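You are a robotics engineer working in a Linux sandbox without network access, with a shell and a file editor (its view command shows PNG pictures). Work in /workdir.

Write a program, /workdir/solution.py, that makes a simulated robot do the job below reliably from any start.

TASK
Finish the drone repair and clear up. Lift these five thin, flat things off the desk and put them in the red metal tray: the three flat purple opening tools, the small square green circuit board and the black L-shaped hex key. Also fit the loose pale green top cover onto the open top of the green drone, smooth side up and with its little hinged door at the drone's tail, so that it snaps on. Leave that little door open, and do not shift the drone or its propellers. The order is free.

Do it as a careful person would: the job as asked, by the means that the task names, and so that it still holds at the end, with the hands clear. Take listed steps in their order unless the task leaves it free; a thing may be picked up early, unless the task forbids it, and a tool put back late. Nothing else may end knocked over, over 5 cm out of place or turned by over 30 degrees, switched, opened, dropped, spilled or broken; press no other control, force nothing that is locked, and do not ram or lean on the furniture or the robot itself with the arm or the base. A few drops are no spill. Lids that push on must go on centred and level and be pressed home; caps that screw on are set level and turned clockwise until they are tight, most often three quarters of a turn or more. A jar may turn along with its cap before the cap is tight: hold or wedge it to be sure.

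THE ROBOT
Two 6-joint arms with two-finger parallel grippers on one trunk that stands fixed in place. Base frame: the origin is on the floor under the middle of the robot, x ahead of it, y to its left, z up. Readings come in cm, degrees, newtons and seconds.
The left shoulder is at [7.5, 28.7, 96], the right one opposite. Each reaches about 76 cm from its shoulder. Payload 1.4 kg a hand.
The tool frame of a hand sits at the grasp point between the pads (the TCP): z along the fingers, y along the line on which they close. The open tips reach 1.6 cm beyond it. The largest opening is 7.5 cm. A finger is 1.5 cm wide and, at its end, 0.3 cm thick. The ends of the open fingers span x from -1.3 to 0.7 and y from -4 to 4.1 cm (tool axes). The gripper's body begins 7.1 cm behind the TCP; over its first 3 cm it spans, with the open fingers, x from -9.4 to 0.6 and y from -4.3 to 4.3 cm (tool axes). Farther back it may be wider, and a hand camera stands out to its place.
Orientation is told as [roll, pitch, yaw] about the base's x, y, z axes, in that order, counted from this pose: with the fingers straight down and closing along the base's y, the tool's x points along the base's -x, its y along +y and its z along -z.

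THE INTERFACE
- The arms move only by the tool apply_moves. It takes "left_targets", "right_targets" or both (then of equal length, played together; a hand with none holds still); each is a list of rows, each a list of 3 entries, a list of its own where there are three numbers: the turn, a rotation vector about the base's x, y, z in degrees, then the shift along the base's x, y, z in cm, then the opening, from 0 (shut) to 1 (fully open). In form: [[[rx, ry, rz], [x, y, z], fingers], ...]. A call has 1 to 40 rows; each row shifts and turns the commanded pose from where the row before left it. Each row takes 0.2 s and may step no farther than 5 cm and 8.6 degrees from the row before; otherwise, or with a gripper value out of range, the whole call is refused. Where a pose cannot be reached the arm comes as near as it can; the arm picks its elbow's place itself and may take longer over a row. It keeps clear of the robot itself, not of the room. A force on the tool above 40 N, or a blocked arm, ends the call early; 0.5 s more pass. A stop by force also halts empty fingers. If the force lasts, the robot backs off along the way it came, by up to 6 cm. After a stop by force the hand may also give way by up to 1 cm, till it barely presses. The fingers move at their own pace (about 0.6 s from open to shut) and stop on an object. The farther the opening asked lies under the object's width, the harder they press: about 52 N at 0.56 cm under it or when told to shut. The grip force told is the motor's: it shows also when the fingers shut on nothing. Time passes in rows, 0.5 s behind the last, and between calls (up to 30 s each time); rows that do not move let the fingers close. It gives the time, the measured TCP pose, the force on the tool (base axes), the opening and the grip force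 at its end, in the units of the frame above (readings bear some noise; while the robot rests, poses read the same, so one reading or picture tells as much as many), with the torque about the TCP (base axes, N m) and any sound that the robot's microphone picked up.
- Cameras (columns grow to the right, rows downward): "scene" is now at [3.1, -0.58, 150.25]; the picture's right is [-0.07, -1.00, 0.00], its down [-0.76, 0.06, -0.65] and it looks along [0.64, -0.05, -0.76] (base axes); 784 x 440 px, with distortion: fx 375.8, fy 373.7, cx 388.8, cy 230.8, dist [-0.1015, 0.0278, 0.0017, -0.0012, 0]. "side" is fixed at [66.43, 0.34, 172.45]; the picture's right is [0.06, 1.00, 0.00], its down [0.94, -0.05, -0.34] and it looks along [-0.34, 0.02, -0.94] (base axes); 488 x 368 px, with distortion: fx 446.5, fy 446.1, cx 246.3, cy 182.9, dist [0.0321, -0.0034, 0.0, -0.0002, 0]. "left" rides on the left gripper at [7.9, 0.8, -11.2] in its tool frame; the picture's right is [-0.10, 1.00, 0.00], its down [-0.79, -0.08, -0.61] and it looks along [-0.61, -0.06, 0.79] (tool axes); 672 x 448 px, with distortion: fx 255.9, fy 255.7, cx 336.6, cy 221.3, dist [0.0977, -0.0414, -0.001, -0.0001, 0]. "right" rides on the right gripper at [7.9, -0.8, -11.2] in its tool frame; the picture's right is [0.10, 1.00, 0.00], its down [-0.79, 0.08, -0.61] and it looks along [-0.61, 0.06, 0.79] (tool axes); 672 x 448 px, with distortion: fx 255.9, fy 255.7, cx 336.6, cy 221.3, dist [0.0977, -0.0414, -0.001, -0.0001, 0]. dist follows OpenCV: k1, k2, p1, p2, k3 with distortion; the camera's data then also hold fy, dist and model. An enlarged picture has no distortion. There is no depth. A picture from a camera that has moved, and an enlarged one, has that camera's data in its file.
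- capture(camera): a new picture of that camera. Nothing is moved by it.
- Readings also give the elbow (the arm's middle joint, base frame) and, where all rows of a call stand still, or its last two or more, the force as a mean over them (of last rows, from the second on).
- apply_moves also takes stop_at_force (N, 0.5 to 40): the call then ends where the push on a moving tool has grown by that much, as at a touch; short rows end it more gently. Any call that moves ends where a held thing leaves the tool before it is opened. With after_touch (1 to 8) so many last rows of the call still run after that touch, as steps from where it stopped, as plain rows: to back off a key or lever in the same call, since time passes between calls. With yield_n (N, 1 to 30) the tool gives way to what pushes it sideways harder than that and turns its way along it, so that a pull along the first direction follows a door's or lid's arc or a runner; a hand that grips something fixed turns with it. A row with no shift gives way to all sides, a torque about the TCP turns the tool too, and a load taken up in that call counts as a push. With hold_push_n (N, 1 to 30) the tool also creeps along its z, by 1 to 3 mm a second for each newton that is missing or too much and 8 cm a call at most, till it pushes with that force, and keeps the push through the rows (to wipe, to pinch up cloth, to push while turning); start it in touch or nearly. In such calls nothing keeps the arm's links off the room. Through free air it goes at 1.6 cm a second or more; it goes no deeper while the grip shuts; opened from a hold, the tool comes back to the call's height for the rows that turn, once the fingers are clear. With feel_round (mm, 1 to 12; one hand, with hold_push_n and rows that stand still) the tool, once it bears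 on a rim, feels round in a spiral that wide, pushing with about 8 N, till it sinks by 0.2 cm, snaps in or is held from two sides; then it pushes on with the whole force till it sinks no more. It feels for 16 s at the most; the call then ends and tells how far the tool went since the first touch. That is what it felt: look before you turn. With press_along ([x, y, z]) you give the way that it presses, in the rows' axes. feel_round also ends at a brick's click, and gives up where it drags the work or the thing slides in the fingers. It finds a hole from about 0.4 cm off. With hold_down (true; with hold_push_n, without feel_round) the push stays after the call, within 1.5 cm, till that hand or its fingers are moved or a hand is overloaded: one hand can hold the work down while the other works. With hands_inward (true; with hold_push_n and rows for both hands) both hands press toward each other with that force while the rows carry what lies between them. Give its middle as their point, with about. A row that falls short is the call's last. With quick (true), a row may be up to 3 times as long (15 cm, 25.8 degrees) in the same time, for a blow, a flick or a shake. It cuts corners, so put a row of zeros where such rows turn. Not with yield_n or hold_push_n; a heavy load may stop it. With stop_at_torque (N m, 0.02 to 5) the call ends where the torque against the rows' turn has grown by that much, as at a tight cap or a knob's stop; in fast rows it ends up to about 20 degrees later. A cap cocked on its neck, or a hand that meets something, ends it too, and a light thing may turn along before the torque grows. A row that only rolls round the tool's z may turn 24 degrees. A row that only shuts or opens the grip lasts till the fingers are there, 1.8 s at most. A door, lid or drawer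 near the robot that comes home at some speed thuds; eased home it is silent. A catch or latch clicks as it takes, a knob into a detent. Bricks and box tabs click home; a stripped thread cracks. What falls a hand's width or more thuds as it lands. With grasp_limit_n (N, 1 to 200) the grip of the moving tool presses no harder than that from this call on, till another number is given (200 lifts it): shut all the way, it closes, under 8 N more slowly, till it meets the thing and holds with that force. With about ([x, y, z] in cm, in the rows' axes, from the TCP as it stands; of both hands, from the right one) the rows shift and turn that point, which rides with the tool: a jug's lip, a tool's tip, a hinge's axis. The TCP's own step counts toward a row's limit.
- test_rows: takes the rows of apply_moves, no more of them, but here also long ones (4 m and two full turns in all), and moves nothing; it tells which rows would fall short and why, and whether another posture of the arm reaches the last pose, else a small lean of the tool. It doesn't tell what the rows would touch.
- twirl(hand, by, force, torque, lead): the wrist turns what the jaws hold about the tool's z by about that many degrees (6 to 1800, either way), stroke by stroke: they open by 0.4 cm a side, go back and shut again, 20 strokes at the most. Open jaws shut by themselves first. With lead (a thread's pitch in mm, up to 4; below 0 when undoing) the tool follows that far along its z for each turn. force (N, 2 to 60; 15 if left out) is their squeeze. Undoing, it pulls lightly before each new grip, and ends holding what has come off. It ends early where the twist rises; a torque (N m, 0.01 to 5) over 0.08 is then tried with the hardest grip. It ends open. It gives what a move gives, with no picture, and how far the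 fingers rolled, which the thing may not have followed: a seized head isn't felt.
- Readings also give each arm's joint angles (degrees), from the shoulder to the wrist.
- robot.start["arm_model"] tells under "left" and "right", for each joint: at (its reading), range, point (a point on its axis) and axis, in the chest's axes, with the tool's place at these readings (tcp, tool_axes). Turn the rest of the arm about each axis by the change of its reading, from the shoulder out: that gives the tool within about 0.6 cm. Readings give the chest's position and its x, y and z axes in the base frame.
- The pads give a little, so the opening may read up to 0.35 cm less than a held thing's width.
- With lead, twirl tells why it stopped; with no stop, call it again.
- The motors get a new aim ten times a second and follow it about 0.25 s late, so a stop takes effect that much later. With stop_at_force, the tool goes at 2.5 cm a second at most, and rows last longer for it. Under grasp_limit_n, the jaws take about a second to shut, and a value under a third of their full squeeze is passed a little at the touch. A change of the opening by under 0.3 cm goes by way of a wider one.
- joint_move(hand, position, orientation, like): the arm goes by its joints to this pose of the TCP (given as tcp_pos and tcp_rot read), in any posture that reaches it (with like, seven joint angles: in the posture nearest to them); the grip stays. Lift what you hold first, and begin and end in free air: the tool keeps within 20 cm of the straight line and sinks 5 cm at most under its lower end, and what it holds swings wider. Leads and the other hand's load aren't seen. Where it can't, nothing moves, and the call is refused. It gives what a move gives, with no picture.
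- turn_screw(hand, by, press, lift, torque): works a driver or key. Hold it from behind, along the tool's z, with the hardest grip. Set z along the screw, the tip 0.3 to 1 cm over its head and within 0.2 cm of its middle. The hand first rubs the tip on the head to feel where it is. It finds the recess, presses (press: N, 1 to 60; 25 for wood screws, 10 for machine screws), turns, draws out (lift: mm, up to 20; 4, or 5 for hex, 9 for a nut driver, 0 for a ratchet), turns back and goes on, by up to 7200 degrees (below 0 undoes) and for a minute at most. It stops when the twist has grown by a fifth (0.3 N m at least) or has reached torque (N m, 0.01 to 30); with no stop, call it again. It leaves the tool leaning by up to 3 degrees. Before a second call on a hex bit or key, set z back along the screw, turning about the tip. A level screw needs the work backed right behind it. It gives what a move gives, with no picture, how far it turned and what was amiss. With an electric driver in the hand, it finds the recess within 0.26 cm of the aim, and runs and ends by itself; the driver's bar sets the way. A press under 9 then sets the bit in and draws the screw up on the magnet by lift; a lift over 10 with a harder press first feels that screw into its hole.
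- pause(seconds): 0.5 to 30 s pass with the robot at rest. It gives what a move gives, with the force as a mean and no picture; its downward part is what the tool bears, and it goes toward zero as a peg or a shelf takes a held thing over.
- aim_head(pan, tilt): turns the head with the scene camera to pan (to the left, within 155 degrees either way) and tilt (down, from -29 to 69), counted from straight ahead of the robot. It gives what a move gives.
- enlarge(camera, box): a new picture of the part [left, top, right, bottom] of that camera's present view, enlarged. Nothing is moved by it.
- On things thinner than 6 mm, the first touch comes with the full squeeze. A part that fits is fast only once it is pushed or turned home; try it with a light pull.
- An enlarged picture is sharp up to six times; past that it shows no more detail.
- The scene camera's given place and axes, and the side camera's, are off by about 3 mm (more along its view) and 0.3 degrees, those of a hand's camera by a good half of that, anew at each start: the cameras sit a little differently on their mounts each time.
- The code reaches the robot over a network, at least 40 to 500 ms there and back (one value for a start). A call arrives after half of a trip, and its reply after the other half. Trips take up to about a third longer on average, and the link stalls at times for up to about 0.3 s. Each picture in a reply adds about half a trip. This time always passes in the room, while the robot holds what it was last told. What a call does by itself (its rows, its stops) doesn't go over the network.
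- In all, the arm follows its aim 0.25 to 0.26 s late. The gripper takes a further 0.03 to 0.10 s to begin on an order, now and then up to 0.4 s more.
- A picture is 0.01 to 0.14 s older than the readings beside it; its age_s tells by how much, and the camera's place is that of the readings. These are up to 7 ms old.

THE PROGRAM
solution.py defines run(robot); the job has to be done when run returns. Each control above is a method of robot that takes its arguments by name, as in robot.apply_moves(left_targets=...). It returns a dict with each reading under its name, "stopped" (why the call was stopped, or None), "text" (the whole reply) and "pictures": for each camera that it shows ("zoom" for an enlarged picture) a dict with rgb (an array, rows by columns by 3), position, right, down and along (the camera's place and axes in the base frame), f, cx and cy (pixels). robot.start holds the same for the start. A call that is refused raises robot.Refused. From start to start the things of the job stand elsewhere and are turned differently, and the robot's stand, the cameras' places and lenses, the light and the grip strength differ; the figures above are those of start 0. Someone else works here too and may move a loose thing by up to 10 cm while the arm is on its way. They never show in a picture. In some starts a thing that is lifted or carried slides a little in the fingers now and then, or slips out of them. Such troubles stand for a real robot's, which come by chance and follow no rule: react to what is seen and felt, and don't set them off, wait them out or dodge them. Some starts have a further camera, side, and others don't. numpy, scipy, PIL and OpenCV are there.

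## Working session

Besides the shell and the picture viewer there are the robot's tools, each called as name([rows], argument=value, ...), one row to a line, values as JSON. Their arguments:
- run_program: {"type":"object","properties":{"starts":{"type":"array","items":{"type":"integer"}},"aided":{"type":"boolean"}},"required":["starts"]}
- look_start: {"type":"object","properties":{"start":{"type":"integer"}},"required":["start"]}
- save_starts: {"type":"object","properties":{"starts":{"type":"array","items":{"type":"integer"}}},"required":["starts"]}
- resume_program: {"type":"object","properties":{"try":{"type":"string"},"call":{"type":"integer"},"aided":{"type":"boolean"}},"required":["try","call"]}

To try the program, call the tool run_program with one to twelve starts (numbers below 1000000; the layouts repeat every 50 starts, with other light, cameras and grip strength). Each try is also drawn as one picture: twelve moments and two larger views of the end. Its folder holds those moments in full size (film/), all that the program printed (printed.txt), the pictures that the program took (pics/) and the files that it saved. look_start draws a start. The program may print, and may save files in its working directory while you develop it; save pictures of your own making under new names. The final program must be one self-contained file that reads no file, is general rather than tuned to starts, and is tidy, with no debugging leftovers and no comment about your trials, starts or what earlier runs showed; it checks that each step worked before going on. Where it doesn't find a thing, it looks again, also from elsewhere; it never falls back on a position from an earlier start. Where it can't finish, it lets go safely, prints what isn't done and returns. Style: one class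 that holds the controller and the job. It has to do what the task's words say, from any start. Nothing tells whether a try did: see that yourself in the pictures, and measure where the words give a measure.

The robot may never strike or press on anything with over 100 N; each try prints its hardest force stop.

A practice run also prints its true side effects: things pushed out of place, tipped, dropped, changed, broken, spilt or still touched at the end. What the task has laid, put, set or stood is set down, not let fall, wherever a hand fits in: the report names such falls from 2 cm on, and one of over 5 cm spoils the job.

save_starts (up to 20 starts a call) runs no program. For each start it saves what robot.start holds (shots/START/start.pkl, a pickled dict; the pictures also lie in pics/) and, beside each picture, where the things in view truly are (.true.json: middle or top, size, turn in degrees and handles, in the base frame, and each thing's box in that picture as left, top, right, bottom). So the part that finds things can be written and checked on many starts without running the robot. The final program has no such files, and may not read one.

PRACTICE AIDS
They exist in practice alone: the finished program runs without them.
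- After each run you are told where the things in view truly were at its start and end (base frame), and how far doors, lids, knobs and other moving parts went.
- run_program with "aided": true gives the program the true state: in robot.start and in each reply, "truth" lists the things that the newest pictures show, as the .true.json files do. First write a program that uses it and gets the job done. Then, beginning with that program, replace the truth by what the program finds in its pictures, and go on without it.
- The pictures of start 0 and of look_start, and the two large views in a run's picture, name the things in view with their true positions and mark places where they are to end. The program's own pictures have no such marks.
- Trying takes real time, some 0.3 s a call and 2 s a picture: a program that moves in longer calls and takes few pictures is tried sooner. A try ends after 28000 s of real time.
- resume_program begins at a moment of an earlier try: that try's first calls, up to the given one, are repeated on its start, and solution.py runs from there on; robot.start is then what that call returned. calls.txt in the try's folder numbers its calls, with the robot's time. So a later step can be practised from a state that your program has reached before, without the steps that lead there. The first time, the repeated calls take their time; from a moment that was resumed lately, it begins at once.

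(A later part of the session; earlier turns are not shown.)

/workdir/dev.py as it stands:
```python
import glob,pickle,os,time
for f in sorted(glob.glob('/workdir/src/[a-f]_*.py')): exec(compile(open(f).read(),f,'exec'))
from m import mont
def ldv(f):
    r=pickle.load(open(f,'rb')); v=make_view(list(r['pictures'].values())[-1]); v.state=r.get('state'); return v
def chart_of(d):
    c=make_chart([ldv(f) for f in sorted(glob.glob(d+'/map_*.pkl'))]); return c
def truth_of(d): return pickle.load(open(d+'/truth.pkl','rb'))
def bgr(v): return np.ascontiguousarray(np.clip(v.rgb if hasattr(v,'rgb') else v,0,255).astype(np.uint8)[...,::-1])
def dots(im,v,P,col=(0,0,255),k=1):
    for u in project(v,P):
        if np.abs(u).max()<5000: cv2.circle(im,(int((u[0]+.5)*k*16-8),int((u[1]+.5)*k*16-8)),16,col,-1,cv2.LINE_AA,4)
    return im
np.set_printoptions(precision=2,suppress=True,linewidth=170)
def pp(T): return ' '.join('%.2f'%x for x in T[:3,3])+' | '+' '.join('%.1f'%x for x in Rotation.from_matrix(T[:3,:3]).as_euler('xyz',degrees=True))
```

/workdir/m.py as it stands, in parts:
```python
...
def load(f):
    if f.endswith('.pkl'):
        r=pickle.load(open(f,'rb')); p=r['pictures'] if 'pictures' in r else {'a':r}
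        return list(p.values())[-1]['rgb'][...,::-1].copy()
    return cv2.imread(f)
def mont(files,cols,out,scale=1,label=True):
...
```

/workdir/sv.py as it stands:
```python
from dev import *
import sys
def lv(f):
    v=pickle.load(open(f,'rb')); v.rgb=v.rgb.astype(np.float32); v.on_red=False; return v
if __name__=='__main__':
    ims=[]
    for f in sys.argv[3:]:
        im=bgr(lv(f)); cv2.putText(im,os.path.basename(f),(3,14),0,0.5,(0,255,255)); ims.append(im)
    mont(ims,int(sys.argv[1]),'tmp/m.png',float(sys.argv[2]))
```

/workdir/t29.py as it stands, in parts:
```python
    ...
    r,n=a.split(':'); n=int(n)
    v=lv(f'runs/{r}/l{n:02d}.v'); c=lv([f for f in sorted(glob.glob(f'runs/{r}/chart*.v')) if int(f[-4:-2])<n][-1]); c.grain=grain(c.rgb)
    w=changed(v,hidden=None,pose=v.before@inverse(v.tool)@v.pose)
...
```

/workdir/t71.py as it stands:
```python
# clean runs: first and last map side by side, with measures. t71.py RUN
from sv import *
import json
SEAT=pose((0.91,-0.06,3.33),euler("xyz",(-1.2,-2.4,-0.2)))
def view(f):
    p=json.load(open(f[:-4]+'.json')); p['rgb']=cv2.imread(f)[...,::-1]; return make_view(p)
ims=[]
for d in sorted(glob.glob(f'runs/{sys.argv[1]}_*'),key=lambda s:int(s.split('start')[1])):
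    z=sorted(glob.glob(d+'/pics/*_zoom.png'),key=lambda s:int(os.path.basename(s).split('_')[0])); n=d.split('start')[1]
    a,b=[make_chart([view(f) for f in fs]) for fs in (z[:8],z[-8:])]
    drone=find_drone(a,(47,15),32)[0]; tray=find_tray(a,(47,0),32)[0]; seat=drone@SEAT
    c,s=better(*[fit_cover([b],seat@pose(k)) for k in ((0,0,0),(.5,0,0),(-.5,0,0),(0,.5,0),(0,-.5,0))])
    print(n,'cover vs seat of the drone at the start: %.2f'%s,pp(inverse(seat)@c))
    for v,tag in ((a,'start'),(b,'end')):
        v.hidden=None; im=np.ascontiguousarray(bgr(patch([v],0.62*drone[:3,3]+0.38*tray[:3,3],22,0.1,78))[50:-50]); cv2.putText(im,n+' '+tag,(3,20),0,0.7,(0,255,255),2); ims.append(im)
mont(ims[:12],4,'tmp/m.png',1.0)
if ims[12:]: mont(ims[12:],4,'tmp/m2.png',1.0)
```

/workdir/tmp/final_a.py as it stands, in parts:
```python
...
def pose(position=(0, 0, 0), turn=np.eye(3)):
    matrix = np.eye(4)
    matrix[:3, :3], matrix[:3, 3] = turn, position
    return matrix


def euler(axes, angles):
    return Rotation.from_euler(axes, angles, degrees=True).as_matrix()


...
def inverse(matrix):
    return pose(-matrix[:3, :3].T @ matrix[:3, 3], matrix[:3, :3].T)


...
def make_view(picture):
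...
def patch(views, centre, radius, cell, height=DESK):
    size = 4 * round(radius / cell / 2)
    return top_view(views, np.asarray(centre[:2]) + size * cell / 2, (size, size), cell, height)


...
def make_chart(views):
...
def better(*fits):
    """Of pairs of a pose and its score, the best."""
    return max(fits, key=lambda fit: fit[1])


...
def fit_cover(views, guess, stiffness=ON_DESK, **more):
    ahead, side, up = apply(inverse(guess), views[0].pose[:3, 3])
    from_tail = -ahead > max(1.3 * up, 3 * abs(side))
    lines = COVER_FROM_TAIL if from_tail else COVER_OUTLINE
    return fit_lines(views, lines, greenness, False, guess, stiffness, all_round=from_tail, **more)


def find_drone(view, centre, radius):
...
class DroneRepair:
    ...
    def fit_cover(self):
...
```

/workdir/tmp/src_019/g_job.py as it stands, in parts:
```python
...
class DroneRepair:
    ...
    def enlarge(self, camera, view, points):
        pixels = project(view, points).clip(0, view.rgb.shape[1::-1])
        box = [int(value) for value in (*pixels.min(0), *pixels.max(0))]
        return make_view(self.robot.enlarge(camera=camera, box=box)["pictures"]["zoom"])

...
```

View /workdir/tmp/m.png

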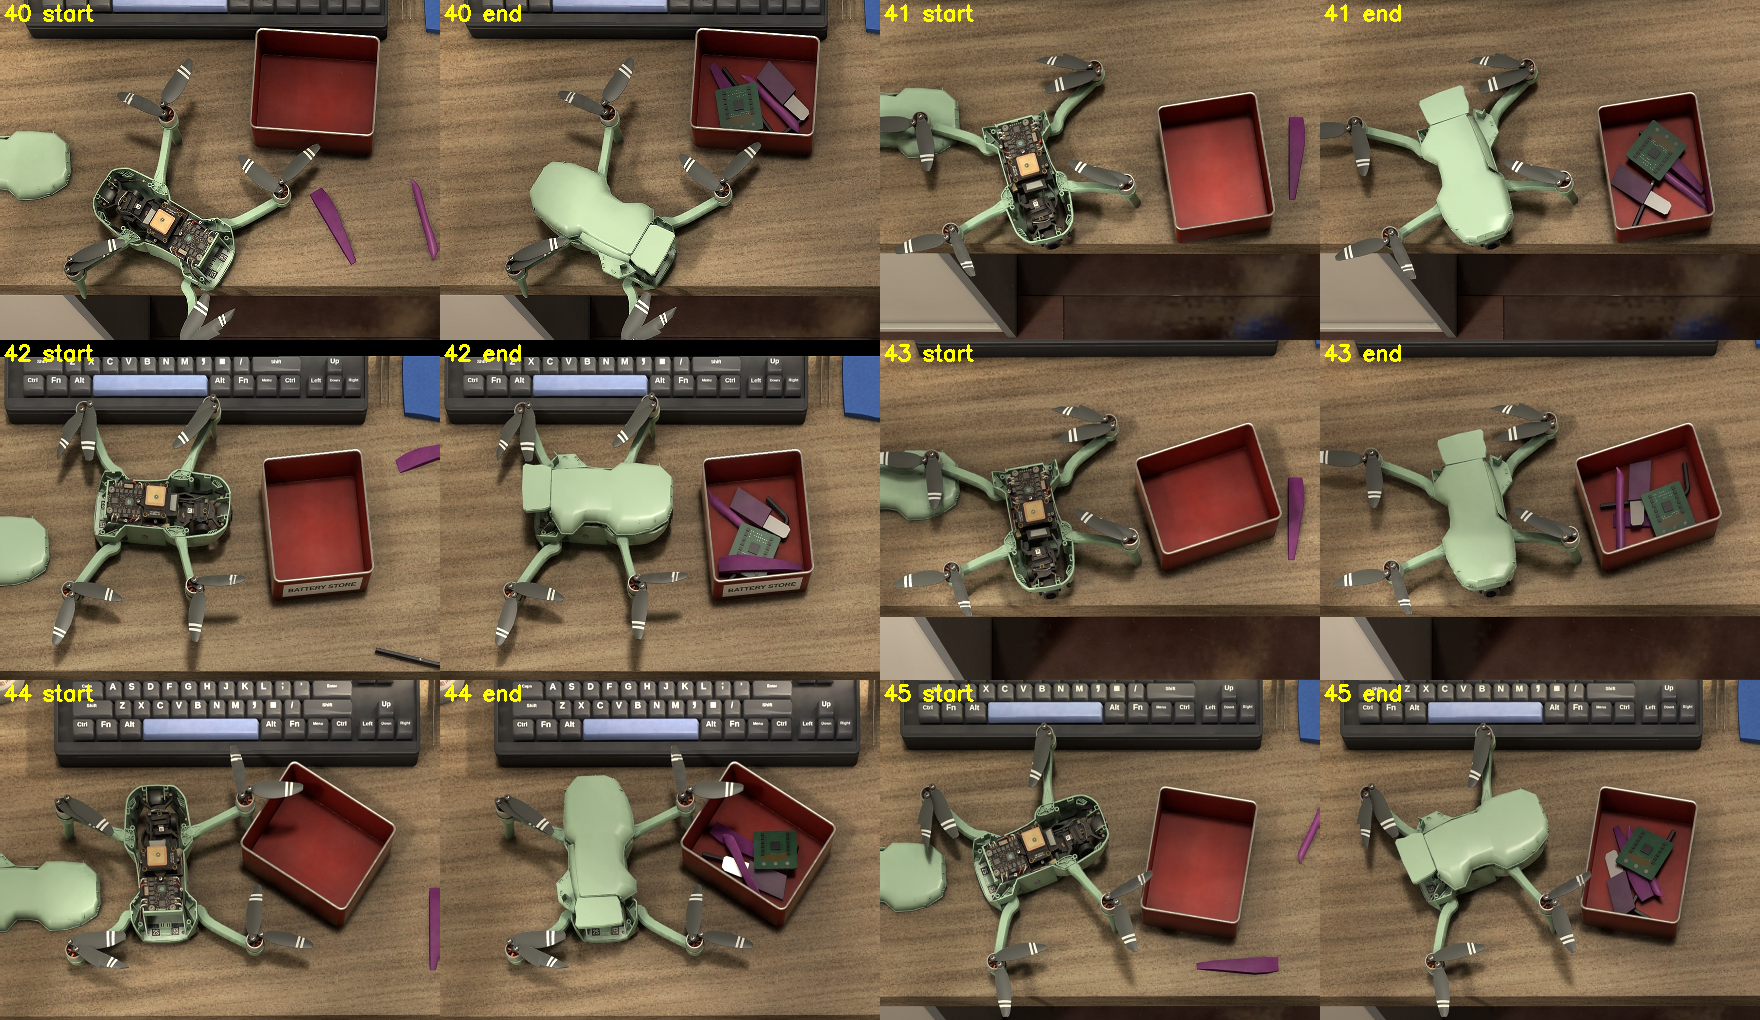

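View /workdir/tmp/m2.png

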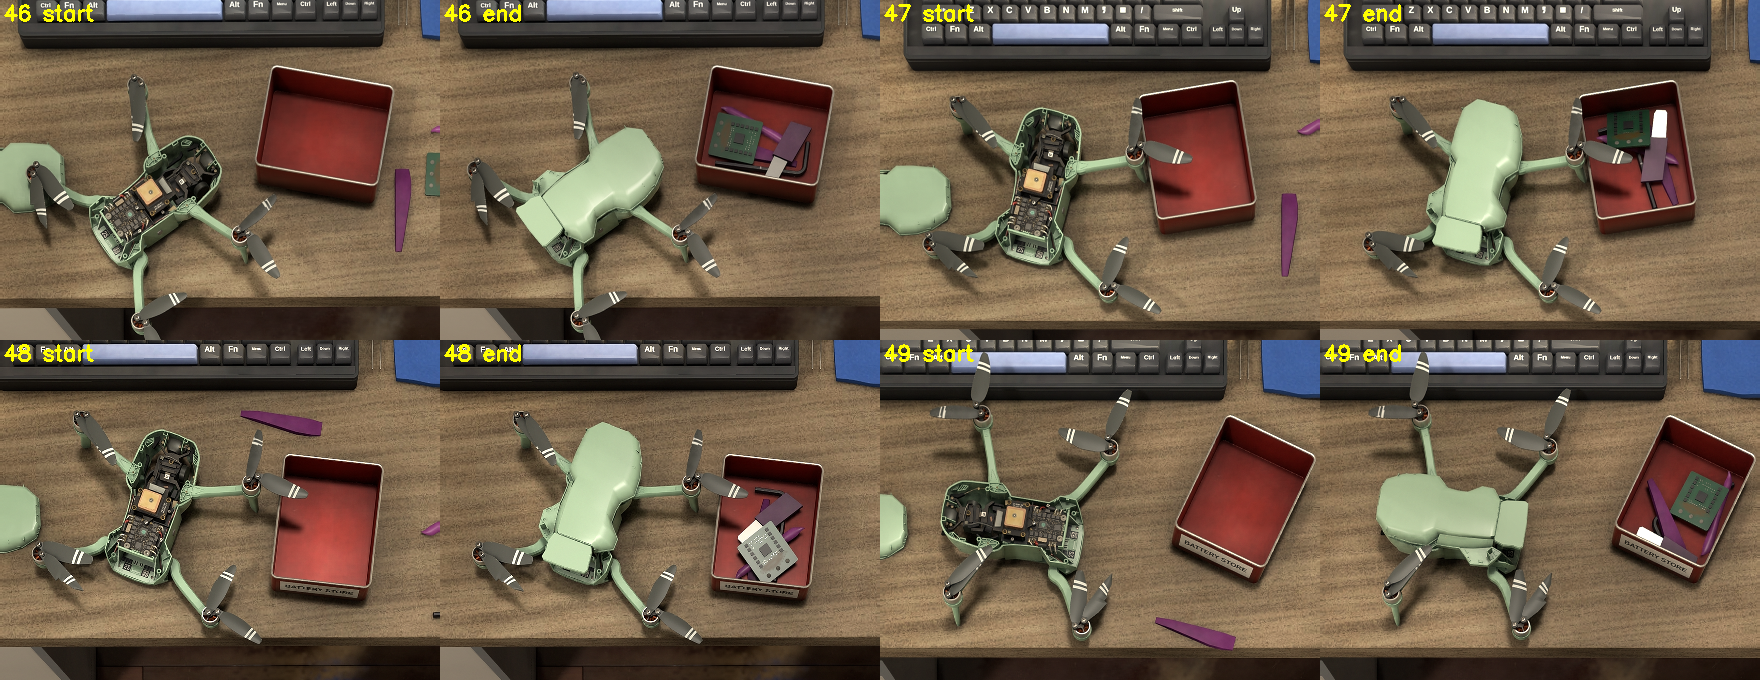

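```bash
cd /workdir && rm -f tmp/m.png && cat > t72.py <<'E'
from sv import *
import json
SEAT=pose((0.91,-0.06,3.33),euler("xyz",(-1.2,-2.4,-0.2)))
def view(f):
    p=json.load(open(f[:-4]+'.json')); p['rgb']=cv2.imread(f)[...,::-1]; return make_view(p)
d='runs/055_start42'; key=lambda s:int(os.path.basename(s).split('_')[0])
z=sorted(glob.glob(d+'/pics/*_zoom.png'),key=key)
a,b=[make_chart([view(f) for f in fs]) for fs in (z[:8],z[-8:])]
drone,s=find_drone(a,(47,15),32); print('drone on first map',s,pp(drone))
c,s=better(*[fit_cover([b],drone@SEAT@pose(k)) for k in ((0,0,0),(0,.5,0))]); print('drone as implied by the cover at the end',s,pp(c@inverse(SEAT)))
b.hidden=None
ims=[cv2.imread(sorted(glob.glob(d+'/pics/*_left.png'),key=key)[-1]),cv2.resize(bgr(patch([b],drone[:3,3],12,0.04,78))[100:500],(672,448))]
mont(ims,2,'tmp/m.png',1.0)
E
python3 t72.py
```

```text
drone on first map 0.8319327731092437 54.76 6.58 74.99 | -0.2 -0.1 -95.0
drone as implied by the cover at the end 0.8484848484848485 55.08 6.45 74.98 | -0.2 -0.2 -91.2
```

View /workdir/tmp/m.png

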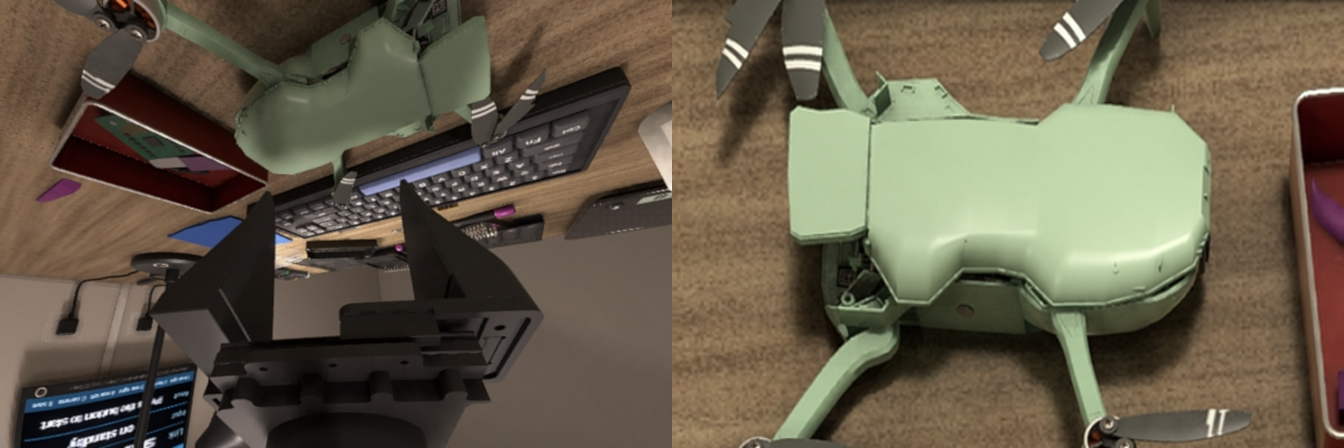

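View /workdir/runs/055_start42/film.png

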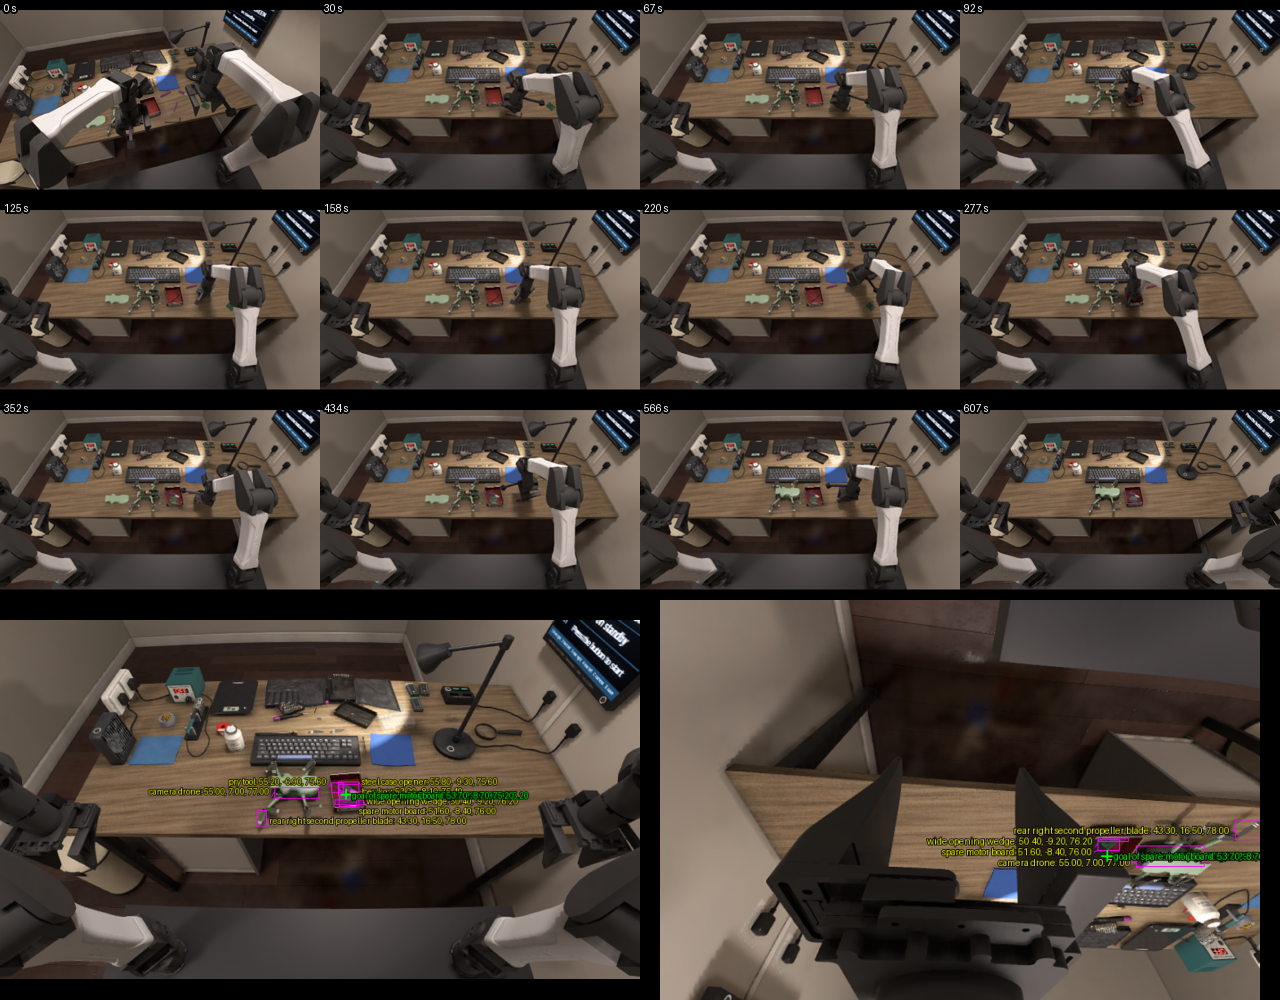

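```bash
cd /workdir && cmp solution.py tmp/final_a.py; tail -2 runs/055_start42/calls.txt; cat > solution.py <<'E'
def run(robot):
    robot.aim_head(pan=0, tilt=58)
    for r in (robot.enlarge(camera="scene", box=[300, 150, 420, 250]),):
        for x in r["truth"]:
            if x["name"] in ("camera drone", "drone top cover", "battery door"):
                print({k: v for k, v in x.items() if k not in ("box", "handles")})
E
```

```text
387 606.7 s enlarge
388 607.0 s enlarge
```

resume_program(try="055_start42", call=388, aided=true)

```text
start 42: the program ran to its end; ended at 609 s after 2 calls; force stops 1, the hardest at 40 N; side effects: none; picture: runs/056_start42/film.png
truly, at the start (base frame, cm): hex key middle [42.3, -20.1, 75.2], turned -103.0 degrees; red battery tray top [53.7, -8.7, 75.2], turned -84.0 degrees; wide opening wedge middle [62.8, -21.4, 75.2], turned -160.0 degrees; pry tool middle [51.2, -24.9, 75.2], turned -130.0 degrees; steel case opener middle [61.0, -33.6, 75.2], turned -44.0 degrees; spare motor board middle [47.2, -44.0, 75.1], turned -51.0 degrees; camera drone middle [54.9, 7.1, 77.0], turned 173.0 degrees; front right second propeller blade middle [42.7, 3.3, 80.0], turned to 0.3 degrees (shut 0.0, open 360.0); front right first propeller blade middle [46.1, 1.0, 80.1], turned to -0.2 degrees (shut 0.0, open 360.0); front right motor middle [45.8, 3.6, 79.5], turned to -0.0 degrees (shut 0.0, open 360.0); front right drone arm middle [47.3, 3.9, 78.1], turned to 0.0 degrees (shut 0.0, open 100.0); rear right second propeller blade middle [43.4, 16.8, 77.9], turned to 0.1 degrees (shut 0.0, open 360.0); rear right first propeller blade middle [46.3, 13.5, 78.0], turned to -0.1 degrees (shut 0.0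, open 360.0); rear right drone arm middle [48.6, 14.8, 76.5], turned to 0.0 degrees (shut 0.0, open 100.0); drone camera middle [54.6, 0.6, 77.1], turned to 0.0 degrees (shut 0.0, open -85.0); red battery tray middle [53.7, -8.7, 76.7], turned -84.0 degrees
truly, at the end (base frame, cm): hex key middle [53.2, -8.1, 75.4], turned -45.0 degrees; red battery tray top [53.7, -8.7, 75.2], turned -84.0 degrees; wide opening wedge middle [50.4, -9.2, 76.2], turned -179.0 degrees; pry tool middle [55.2, -6.9, 75.6], turned -49.0 degrees; steel case opener middle [55.8, -9.3, 75.6], turned -34.0 degrees; spare motor board middle [51.6, -8.4, 76.0], turned -112.0 degrees; camera drone middle [55.0, 7.0, 77.0], turned 174.0 degrees; rear right second propeller blade middle [43.3, 16.5, 78.0], turned to 0.1 degrees (shut 0.0, open 360.0)
truly, parts that move: front right second propeller blade turns from 0 (shut) to 360 (open) degrees: 0.3 at the start, 0.3 to 0.3 on the way, 0.3 at the end; front right first propeller blade turns from 0 (shut) to 360 (open) degrees: -0.2 at the start, -0.2 to -0.2 on the way, -0.2 at the end; front right motor turns from 0 (shut) to 360 (open) degrees: -0 at the start, -0 to -0 on the way, -0 at the end; front right drone arm turns from 0 (shut) to 100 (open) degrees: 0 at the start, 0 to 0 on the way, 0 at the end; rear right second propeller blade turns from 0 (shut) to 360 (open) degrees: 0.1 at the start, 0.1 to 0.1 on the way, 0.1 at the end; rear right first propeller blade turns from 0 (shut) to 360 (open) degrees: -0.1 at the start, -0.1 to -0.1 on the way, -0.1 at the end; rear right drone arm turns from 0 (shut) to 100 (open) degrees: 0 at the start, 0 to 0 on the way, 0 at the end; drone camera turns from 0 (shut) to -85 (open) degrees: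 0 at the start, 0 to 0 on the way, 0 at the end
{'name': 'camera drone', 'centre': [55.0, 7.0, 77.0], 'size': [7.1, 14.0, 4.0], 'yaw': 174.0, 'tilt': 0, 'foot_top_z': [75.0, 79.0]}
```

```bash
cd /workdir && cat > solution.py <<'E'
import numpy as np
def run(robot):
    r = robot.capture(camera="scene"); p = r["pictures"]["scene"]
    d = np.array([55.0, 9.0, 79.0]) - p["position"]
    u = p["cx"] + p["f"] * (d @ p["right"]) / (d @ p["along"]); v = p["cy"] + p["f"] * (d @ p["down"]) / (d @ p["along"])
    seen = {}
    for r in [r] + [robot.enlarge(camera="scene", box=[int(u - w + s), int(v - w * 0.7), int(u + w + s), int(v + w * 0.7)]) for w, s in ((60, 0), (40, 0), (22, -18))]:
        seen.update({x["name"]: x for x in r["truth"]})
    for n, x in seen.items():
        if n in ("camera drone", "drone top cover", "battery door"):
            print({k: v for k, v in x.items() if k not in ("box", "handles")})
E
```

```text
(no output)
```

resume_program(try="055_start42", call=388, aided=true)

```text
start 42: the program ran to its end; ended at 608 s after 4 calls; force stops 0; side effects: none; picture: runs/057_start42/film.png
truly, at the start (base frame, cm): hex key middle [42.3, -20.1, 75.2], turned -103.0 degrees; red battery tray top [53.7, -8.7, 75.2], turned -84.0 degrees; wide opening wedge middle [62.8, -21.4, 75.2], turned -160.0 degrees; pry tool middle [51.2, -24.9, 75.2], turned -130.0 degrees; steel case opener middle [61.0, -33.6, 75.2], turned -44.0 degrees; spare motor board middle [47.2, -44.0, 75.1], turned -51.0 degrees; camera drone middle [54.9, 7.1, 77.0], turned 173.0 degrees; front right second propeller blade middle [42.7, 3.3, 80.0], turned to 0.3 degrees (shut 0.0, open 360.0); front right first propeller blade middle [46.1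, 1.0, 80.1], turned to -0.2 degrees (shut 0.0, open 360.0); front right motor middle [45.8, 3.6, 79.5], turned to -0.0 degrees (shut 0.0, open 360.0); front right drone arm middle [47.3, 3.9, 78.1], turned to 0.0 degrees (shut 0.0, open 100.0); rear right second propeller blade middle [43.4, 16.8, 77.9], turned to 0.1 degrees (shut 0.0, open 360.0); rear right first propeller blade middle [46.3, 13.5, 78.0], turned to -0.1 degrees (shut 0.0, open 360.0); rear right drone arm middle [48.6, 14.8, 76.5], turned to 0.0 degrees (shut 0.0, open 100.0); drone camera middle [54.6, 0.6, 77.1], turned to 0.0 degrees (shut 0.0, open -85.0); red battery tray middle [53.7, -8.7, 76.7], turned -84.0 degrees
truly, at the end (base frame, cm): hex key middle [53.2, -8.1, 75.4], turned -45.0 degrees; red battery tray top [53.7, -8.7, 75.2], turned -84.0 degrees; wide opening wedge middle [50.4, -9.2, 76.2], turned -179.0 degrees; pry tool middle [55.2, -6.9, 75.6], turned -49.0 degrees; steel case opener middle [55.8, -9.3, 75.6], turned -34.0 degrees; spare motor board middle [51.6, -8.4, 76.0], turned -112.0 degrees; camera drone middle [55.0, 7.0, 77.0], turned 174.0 degrees; rear right second propeller blade middle [43.3, 16.5, 78.0], turned to 0.1 degrees (shut 0.0, open 360.0)
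truly, parts that move: front right second propeller blade turns from 0 (shut) to 360 (open) degrees: 0.3 at the start, 0.3 to 0.3 on the way, 0.3 at the end; front right first propeller blade turns from 0 (shut) to 360 (open) degrees: -0.2 at the start, -0.2 to -0.2 on the way, -0.2 at the end; front right motor turns from 0 (shut) to 360 (open) degrees: -0 at the start, -0 to -0 on the way, -0 at the end; front right drone arm turns from 0 (shut) to 100 (open) degrees: 0 at the start, 0 to 0 on the way, 0 at the end; rear right second propeller blade turns from 0 (shut) to 360 (open) degrees: 0.1 at the start, 0.1 to 0.1 on the way, 0.1 at the end; rear right first propeller blade turns from 0 (shut) to 360 (open) degrees: -0.1 at the start, -0.1 to -0.1 on the way, -0.1 at the end; rear right drone arm turns from 0 (shut) to 100 (open) degrees: 0 at the start, 0 to 0 on the way, 0 at the end; drone camera turns from 0 (shut) to -85 (open) degrees: 0 at the start, 0 to 0 on the way, 0 at the end
{'name': 'camera drone', 'centre': [55.0, 7.0, 77.0], 'size': [7.1, 14.0, 4.0], 'yaw': 174.0, 'tilt': 0, 'foot_top_z': [75.0, 79.0]}
```

```bash
cd /workdir && cp tmp/final_a.py solution.py && cmp solution.py runs/055_start42/solution.py && echo restored && python3 -m py_compile solution.py && grep -n "#" solution.py | grep -iE "start |trial|run [0-9]|debug|todo" | head; cat runs/055_start48/printed.txt; awk '$4=="aim_head"' runs/055_start48/calls.txt runs/055_start42/calls.txt | tr '\n' ';'; ls runs/055_start48/pics | grep png | tr '\n' ' ' | tail -c 900
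```

```text
restored
Setback: the left arm stopped in row 6 (left hand): the held thing left the tool; the commanded pose is now the measured one
Done: the five things are in the tray and the cover is on the drone.
3 9.2 s aim_head;192 362.3 s aim_head;256 470.5 s aim_head;3 8.5 s aim_head;25 43.5 s aim_head;85 136.0 s aim_head;242 390.4 s aim_head;282 459.2 s aim_head;379 604.6 s aim_head;ht.png 031_right.png 035_right.png 040_right.png 048_right.png 058_right.png 061_right.png 069_right.png 076_right.png 080_right.png 085_right.png 091_right.png 097_right.png 101_right.png 107_right.png 112_right.png 115_right.png 120_right.png 125_right.png 132_right.png 134_right.png 140_right.png 147_right.png 150_right.png 155_right.png 162_right.png 171_right.png 173_right.png 179_right.png 184_right.png 188_right.png 192_right.png 197_right.png 203_right.png 208_left.png 210_left.png 212_left.png 218_left.png 223_left.png 229_scene.png 230_zoom.png 231_zoom.png 232_zoom.png 233_zoom.png 234_zoom.png 235_zoom.png 236_zoom.png 237_zoom.png 239_left.png 242_left.png 245_left.png 250_left.png 256_left.png 260_left.png 263_left.png 268_left.png 280_left.png 294_left.png 297_scene.png 298_zoom.png 299_zoom.png 300_zoom.png 301_zoom.png 302_zoom.png 303_zoom.png 304_zoom.png 305_zoom.png 
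```

```bash
cd /workdir; rm -f tmp/m.png && cat > t73.py <<'E'
from sv import *
import json
SEAT=pose((0.91,-0.06,3.33),euler("xyz",(-1.2,-2.4,-0.2)))
def view(f):
    p=json.load(open(f[:-4]+'.json')); p['rgb']=cv2.imread(f)[...,::-1]; return make_view(p)
key=lambda s:int(os.path.basename(s).split('_')[0]); ims=[]
def add(im,t):
    im=cv2.resize(np.ascontiguousarray(im),(480,320)); cv2.putText(im,t,(3,20),0,0.7,(0,255,255),2); ims.append(im)
d='runs/055_start42'; b=make_chart([view(f) for f in sorted(glob.glob(d+'/pics/*_zoom.png'),key=key)[-8:]]); b.hidden=None
add(bgr(patch([b],(54.8,6.6,75),10,0.04,78))[83:417],'42')
for r in ('053_start133','051_start85'):
    v=lv(sorted(glob.glob(f'runs/{r}/chart*.v'),key=lambda s:int(s.split('chart')[1][:-2]))[-1]); v.hidden=None
    l=lv(sorted(glob.glob(f'runs/{r}/l*.v'),key=lambda s:int(s.split('/l')[1][:-2]))[-1]); print(r,pp(l.drone))
    add(bgr(patch([v],l.drone[:3,3],10,0.04,78))[83:417],r[9:])
sc=sorted(map(key,glob.glob(d+'/pics/*_scene.png')))[3]
for f in [f for f in sorted(glob.glob(d+'/pics/*_right.png'),key=key) if key(f)<sc][-1:]: add(cv2.imread(f),'42 before stop')
add(cv2.imread('runs/055_start48/pics/223_left.png'),'48 before slip')
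c=make_chart([view(f'runs/055_start48/pics/{k}_zoom.png') for k in range(230,238)]); c.hidden=None
add(bgr(patch([c],(42,20,75),20,0.08,76))[83:417],'48 after slip')
mont(ims,3,'tmp/m.png',1.0)
E
python3 t73.py; sed -n 72,85p runs/055_start42/calls.txt | tr '\n' ';'
```

```text
053_start133 46.54 9.44 74.95 | -0.6 0.1 -102.2
051_start85 39.03 10.14 75.00 | -0.3 0.1 -89.7
72 114.5 s capture;73 116.3 s apply_moves;74 117.6 s apply_moves;75 118.9 s apply_moves;76 121.2 s apply_moves;77 122.9 s apply_moves;78 123.1 s capture;79 124.7 s apply_moves;80 125.8 s apply_moves;81 127.7 s apply_moves;82 129.4 s apply_moves;83 131.0 s apply_moves;84 134.9 s apply_moves;85 136.0 s aim_head;
```

View /workdir/tmp/m.png

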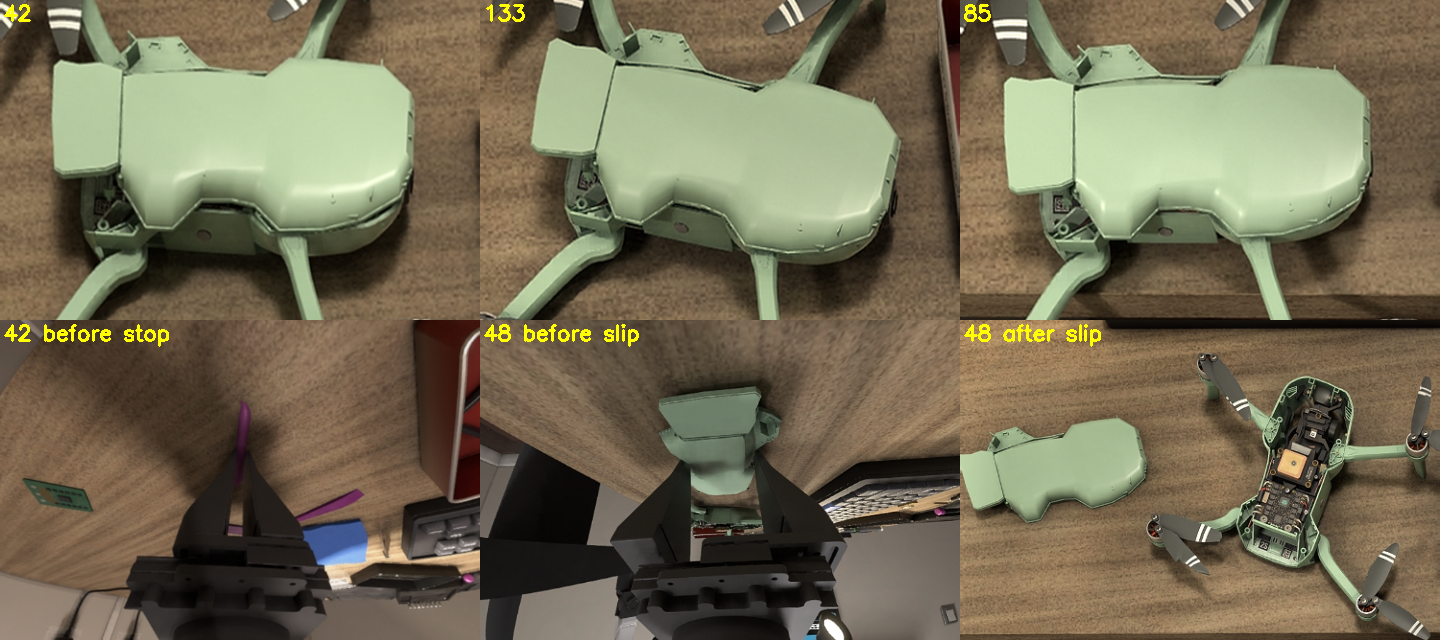

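```bash
cd /workdir && cat > solution.py <<'E'
import numpy as np
def run(robot):
    seen = {}
    for goal in ((40, 14, 100), (47, 11, 94), (51, 11, 91)):
        now = np.array(robot.pause(seconds=0.5)["left_tcp_pos"])
        robot.apply_moves(left_targets=[[[0, 0, 0], ((goal - now) / 14).tolist(), 1]] * 14)
        seen.update({x["name"]: x for x in robot.capture(camera="left")["truth"]})
    for n, x in seen.items():
        if n in ("camera drone", "drone top cover", "battery door"):
            print({k: v for k, v in x.items() if k not in ("box", "handles")})
E
```

```text
(no output)
```

resume_program(try="055_start42", call=388, aided=true)

```text
start 42: the program ran to its end; ended at 619 s after 9 calls; force stops 0; side effects: none; picture: runs/058_start42/film.png
truly, at the start (base frame, cm): hex key middle [42.3, -20.1, 75.2], turned -103.0 degrees; red battery tray top [53.7, -8.7, 75.2], turned -84.0 degrees; wide opening wedge middle [62.8, -21.4, 75.2], turned -160.0 degrees; pry tool middle [51.2, -24.9, 75.2], turned -130.0 degrees; steel case opener middle [61.0, -33.6, 75.2], turned -44.0 degrees; spare motor board middle [47.2, -44.0, 75.1], turned -51.0 degrees; camera drone middle [54.9, 7.1, 77.0], turned 173.0 degrees; front right second propeller blade middle [42.7, 3.3, 80.0], turned to 0.3 degrees (shut 0.0, open 360.0); front right first propeller blade middle [46.1, 1.0, 80.1], turned to -0.2 degrees (shut 0.0, open 360.0); front right motor middle [45.8, 3.6, 79.5], turned to -0.0 degrees (shut 0.0, open 360.0); front right drone arm middle [47.3, 3.9, 78.1], turned to 0.0 degrees (shut 0.0, open 100.0); rear right second propeller blade middle [43.4, 16.8, 77.9], turned to 0.1 degrees (shut 0.0, open 360.0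); rear right first propeller blade middle [46.3, 13.5, 78.0], turned to -0.1 degrees (shut 0.0, open 360.0); rear right drone arm middle [48.6, 14.8, 76.5], turned to 0.0 degrees (shut 0.0, open 100.0); drone camera middle [54.6, 0.6, 77.1], turned to 0.0 degrees (shut 0.0, open -85.0); red battery tray middle [53.7, -8.7, 76.7], turned -84.0 degrees
truly, at the end (base frame, cm): hex key middle [53.2, -8.1, 75.4], turned -45.0 degrees; red battery tray top [53.7, -8.7, 75.2], turned -84.0 degrees; wide opening wedge middle [50.4, -9.2, 76.2], turned -179.0 degrees; pry tool middle [55.2, -6.9, 75.6], turned -49.0 degrees; steel case opener middle [55.8, -9.3, 75.6], turned -34.0 degrees; spare motor board middle [51.6, -8.4, 76.0], turned -112.0 degrees; camera drone middle [55.0, 7.0, 77.0], turned 174.0 degrees; rear right first propeller blade middle [46.3, 13.3, 78.0], turned to -0.1 degrees (shut 0.0, open 360.0); rear right second propeller blade middle [43.3, 16.5, 78.0], turned to 0.1 degrees (shut 0.0, open 360.0); rear right motor middle [46.6, 16.0, 77.4], turned to -0.0 degrees (shut 0.0, open 360.0); front right second propeller blade middle [42.9, 3.0, 80.1], turned to 0.3 degrees (shut 0.0, open 360.0); front right motor middle [46.0, 3.3, 79.5], turned to -0.0 degrees (shut 0.0, open 360.0); rear right drone arm middle [48.6, 14.6, 76.5], turned to 0.0 degrees (shut 0.0, open 100.0); battery door middle [55.7, 13.2, 79.5], turned to 0.1 degrees (shut 75.0, open 0.0); front right first propeller blade middle [46.4, 0.8, 80.1], turned to -0.2 degrees (shut 0.0, open 360.0); front right drone arm middle [47.4, 3.7, 78.1], turned to 0.0 degrees (shut 0.0, open 100.0)
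truly, parts that move: front right second propeller blade turns from 0 (shut) to 360 (open) degrees: 0.3 at the start, 0.3 to 0.3 on the way, 0.3 at the end; front right first propeller blade turns from 0 (shut) to 360 (open) degrees: -0.2 at the start, -0.2 to -0.2 on the way, -0.2 at the end; front right motor turns from 0 (shut) to 360 (open) degrees: -0 at the start, -0 to -0 on the way, -0 at the end; front right drone arm turns from 0 (shut) to 100 (open) degrees: 0 at the start, 0 to 0 on the way, 0 at the end; rear right second propeller blade turns from 0 (shut) to 360 (open) degrees: 0.1 at the start, 0.1 to 0.1 on the way, 0.1 at the end; rear right first propeller blade turns from 0 (shut) to 360 (open) degrees: -0.1 at the start, -0.1 to -0.1 on the way, -0.1 at the end; rear right drone arm turns from 0 (shut) to 100 (open) degrees: 0 at the start, 0 to 0 on the way, 0 at the end; drone camera turns from 0 (shut) to -85 (open) degrees: 0 at the start, 0 to 0 on the way, 0 at the end
{'name': 'camera drone', 'centre': [55.0, 7.0, 77.0], 'size': [7.1, 14.0, 4.0], 'yaw': 174.0, 'tilt': 0, 'foot_top_z': [75.0, 79.0]}
{'name': 'battery door', 'centre': [55.7, 13.2, 79.5], 'moves': 'turns', 'axis': [-1.0, 0.03, 0.0], 'pivot': [53.7, 11.8, 79.4], 'now': 0.1, 'shut_open': [75.0, 0.0]}
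```

```bash
cd /workdir && cp tmp/final_a.py solution.py && cmp solution.py runs/055_start42/solution.py && echo restored
```

```text
restored
```

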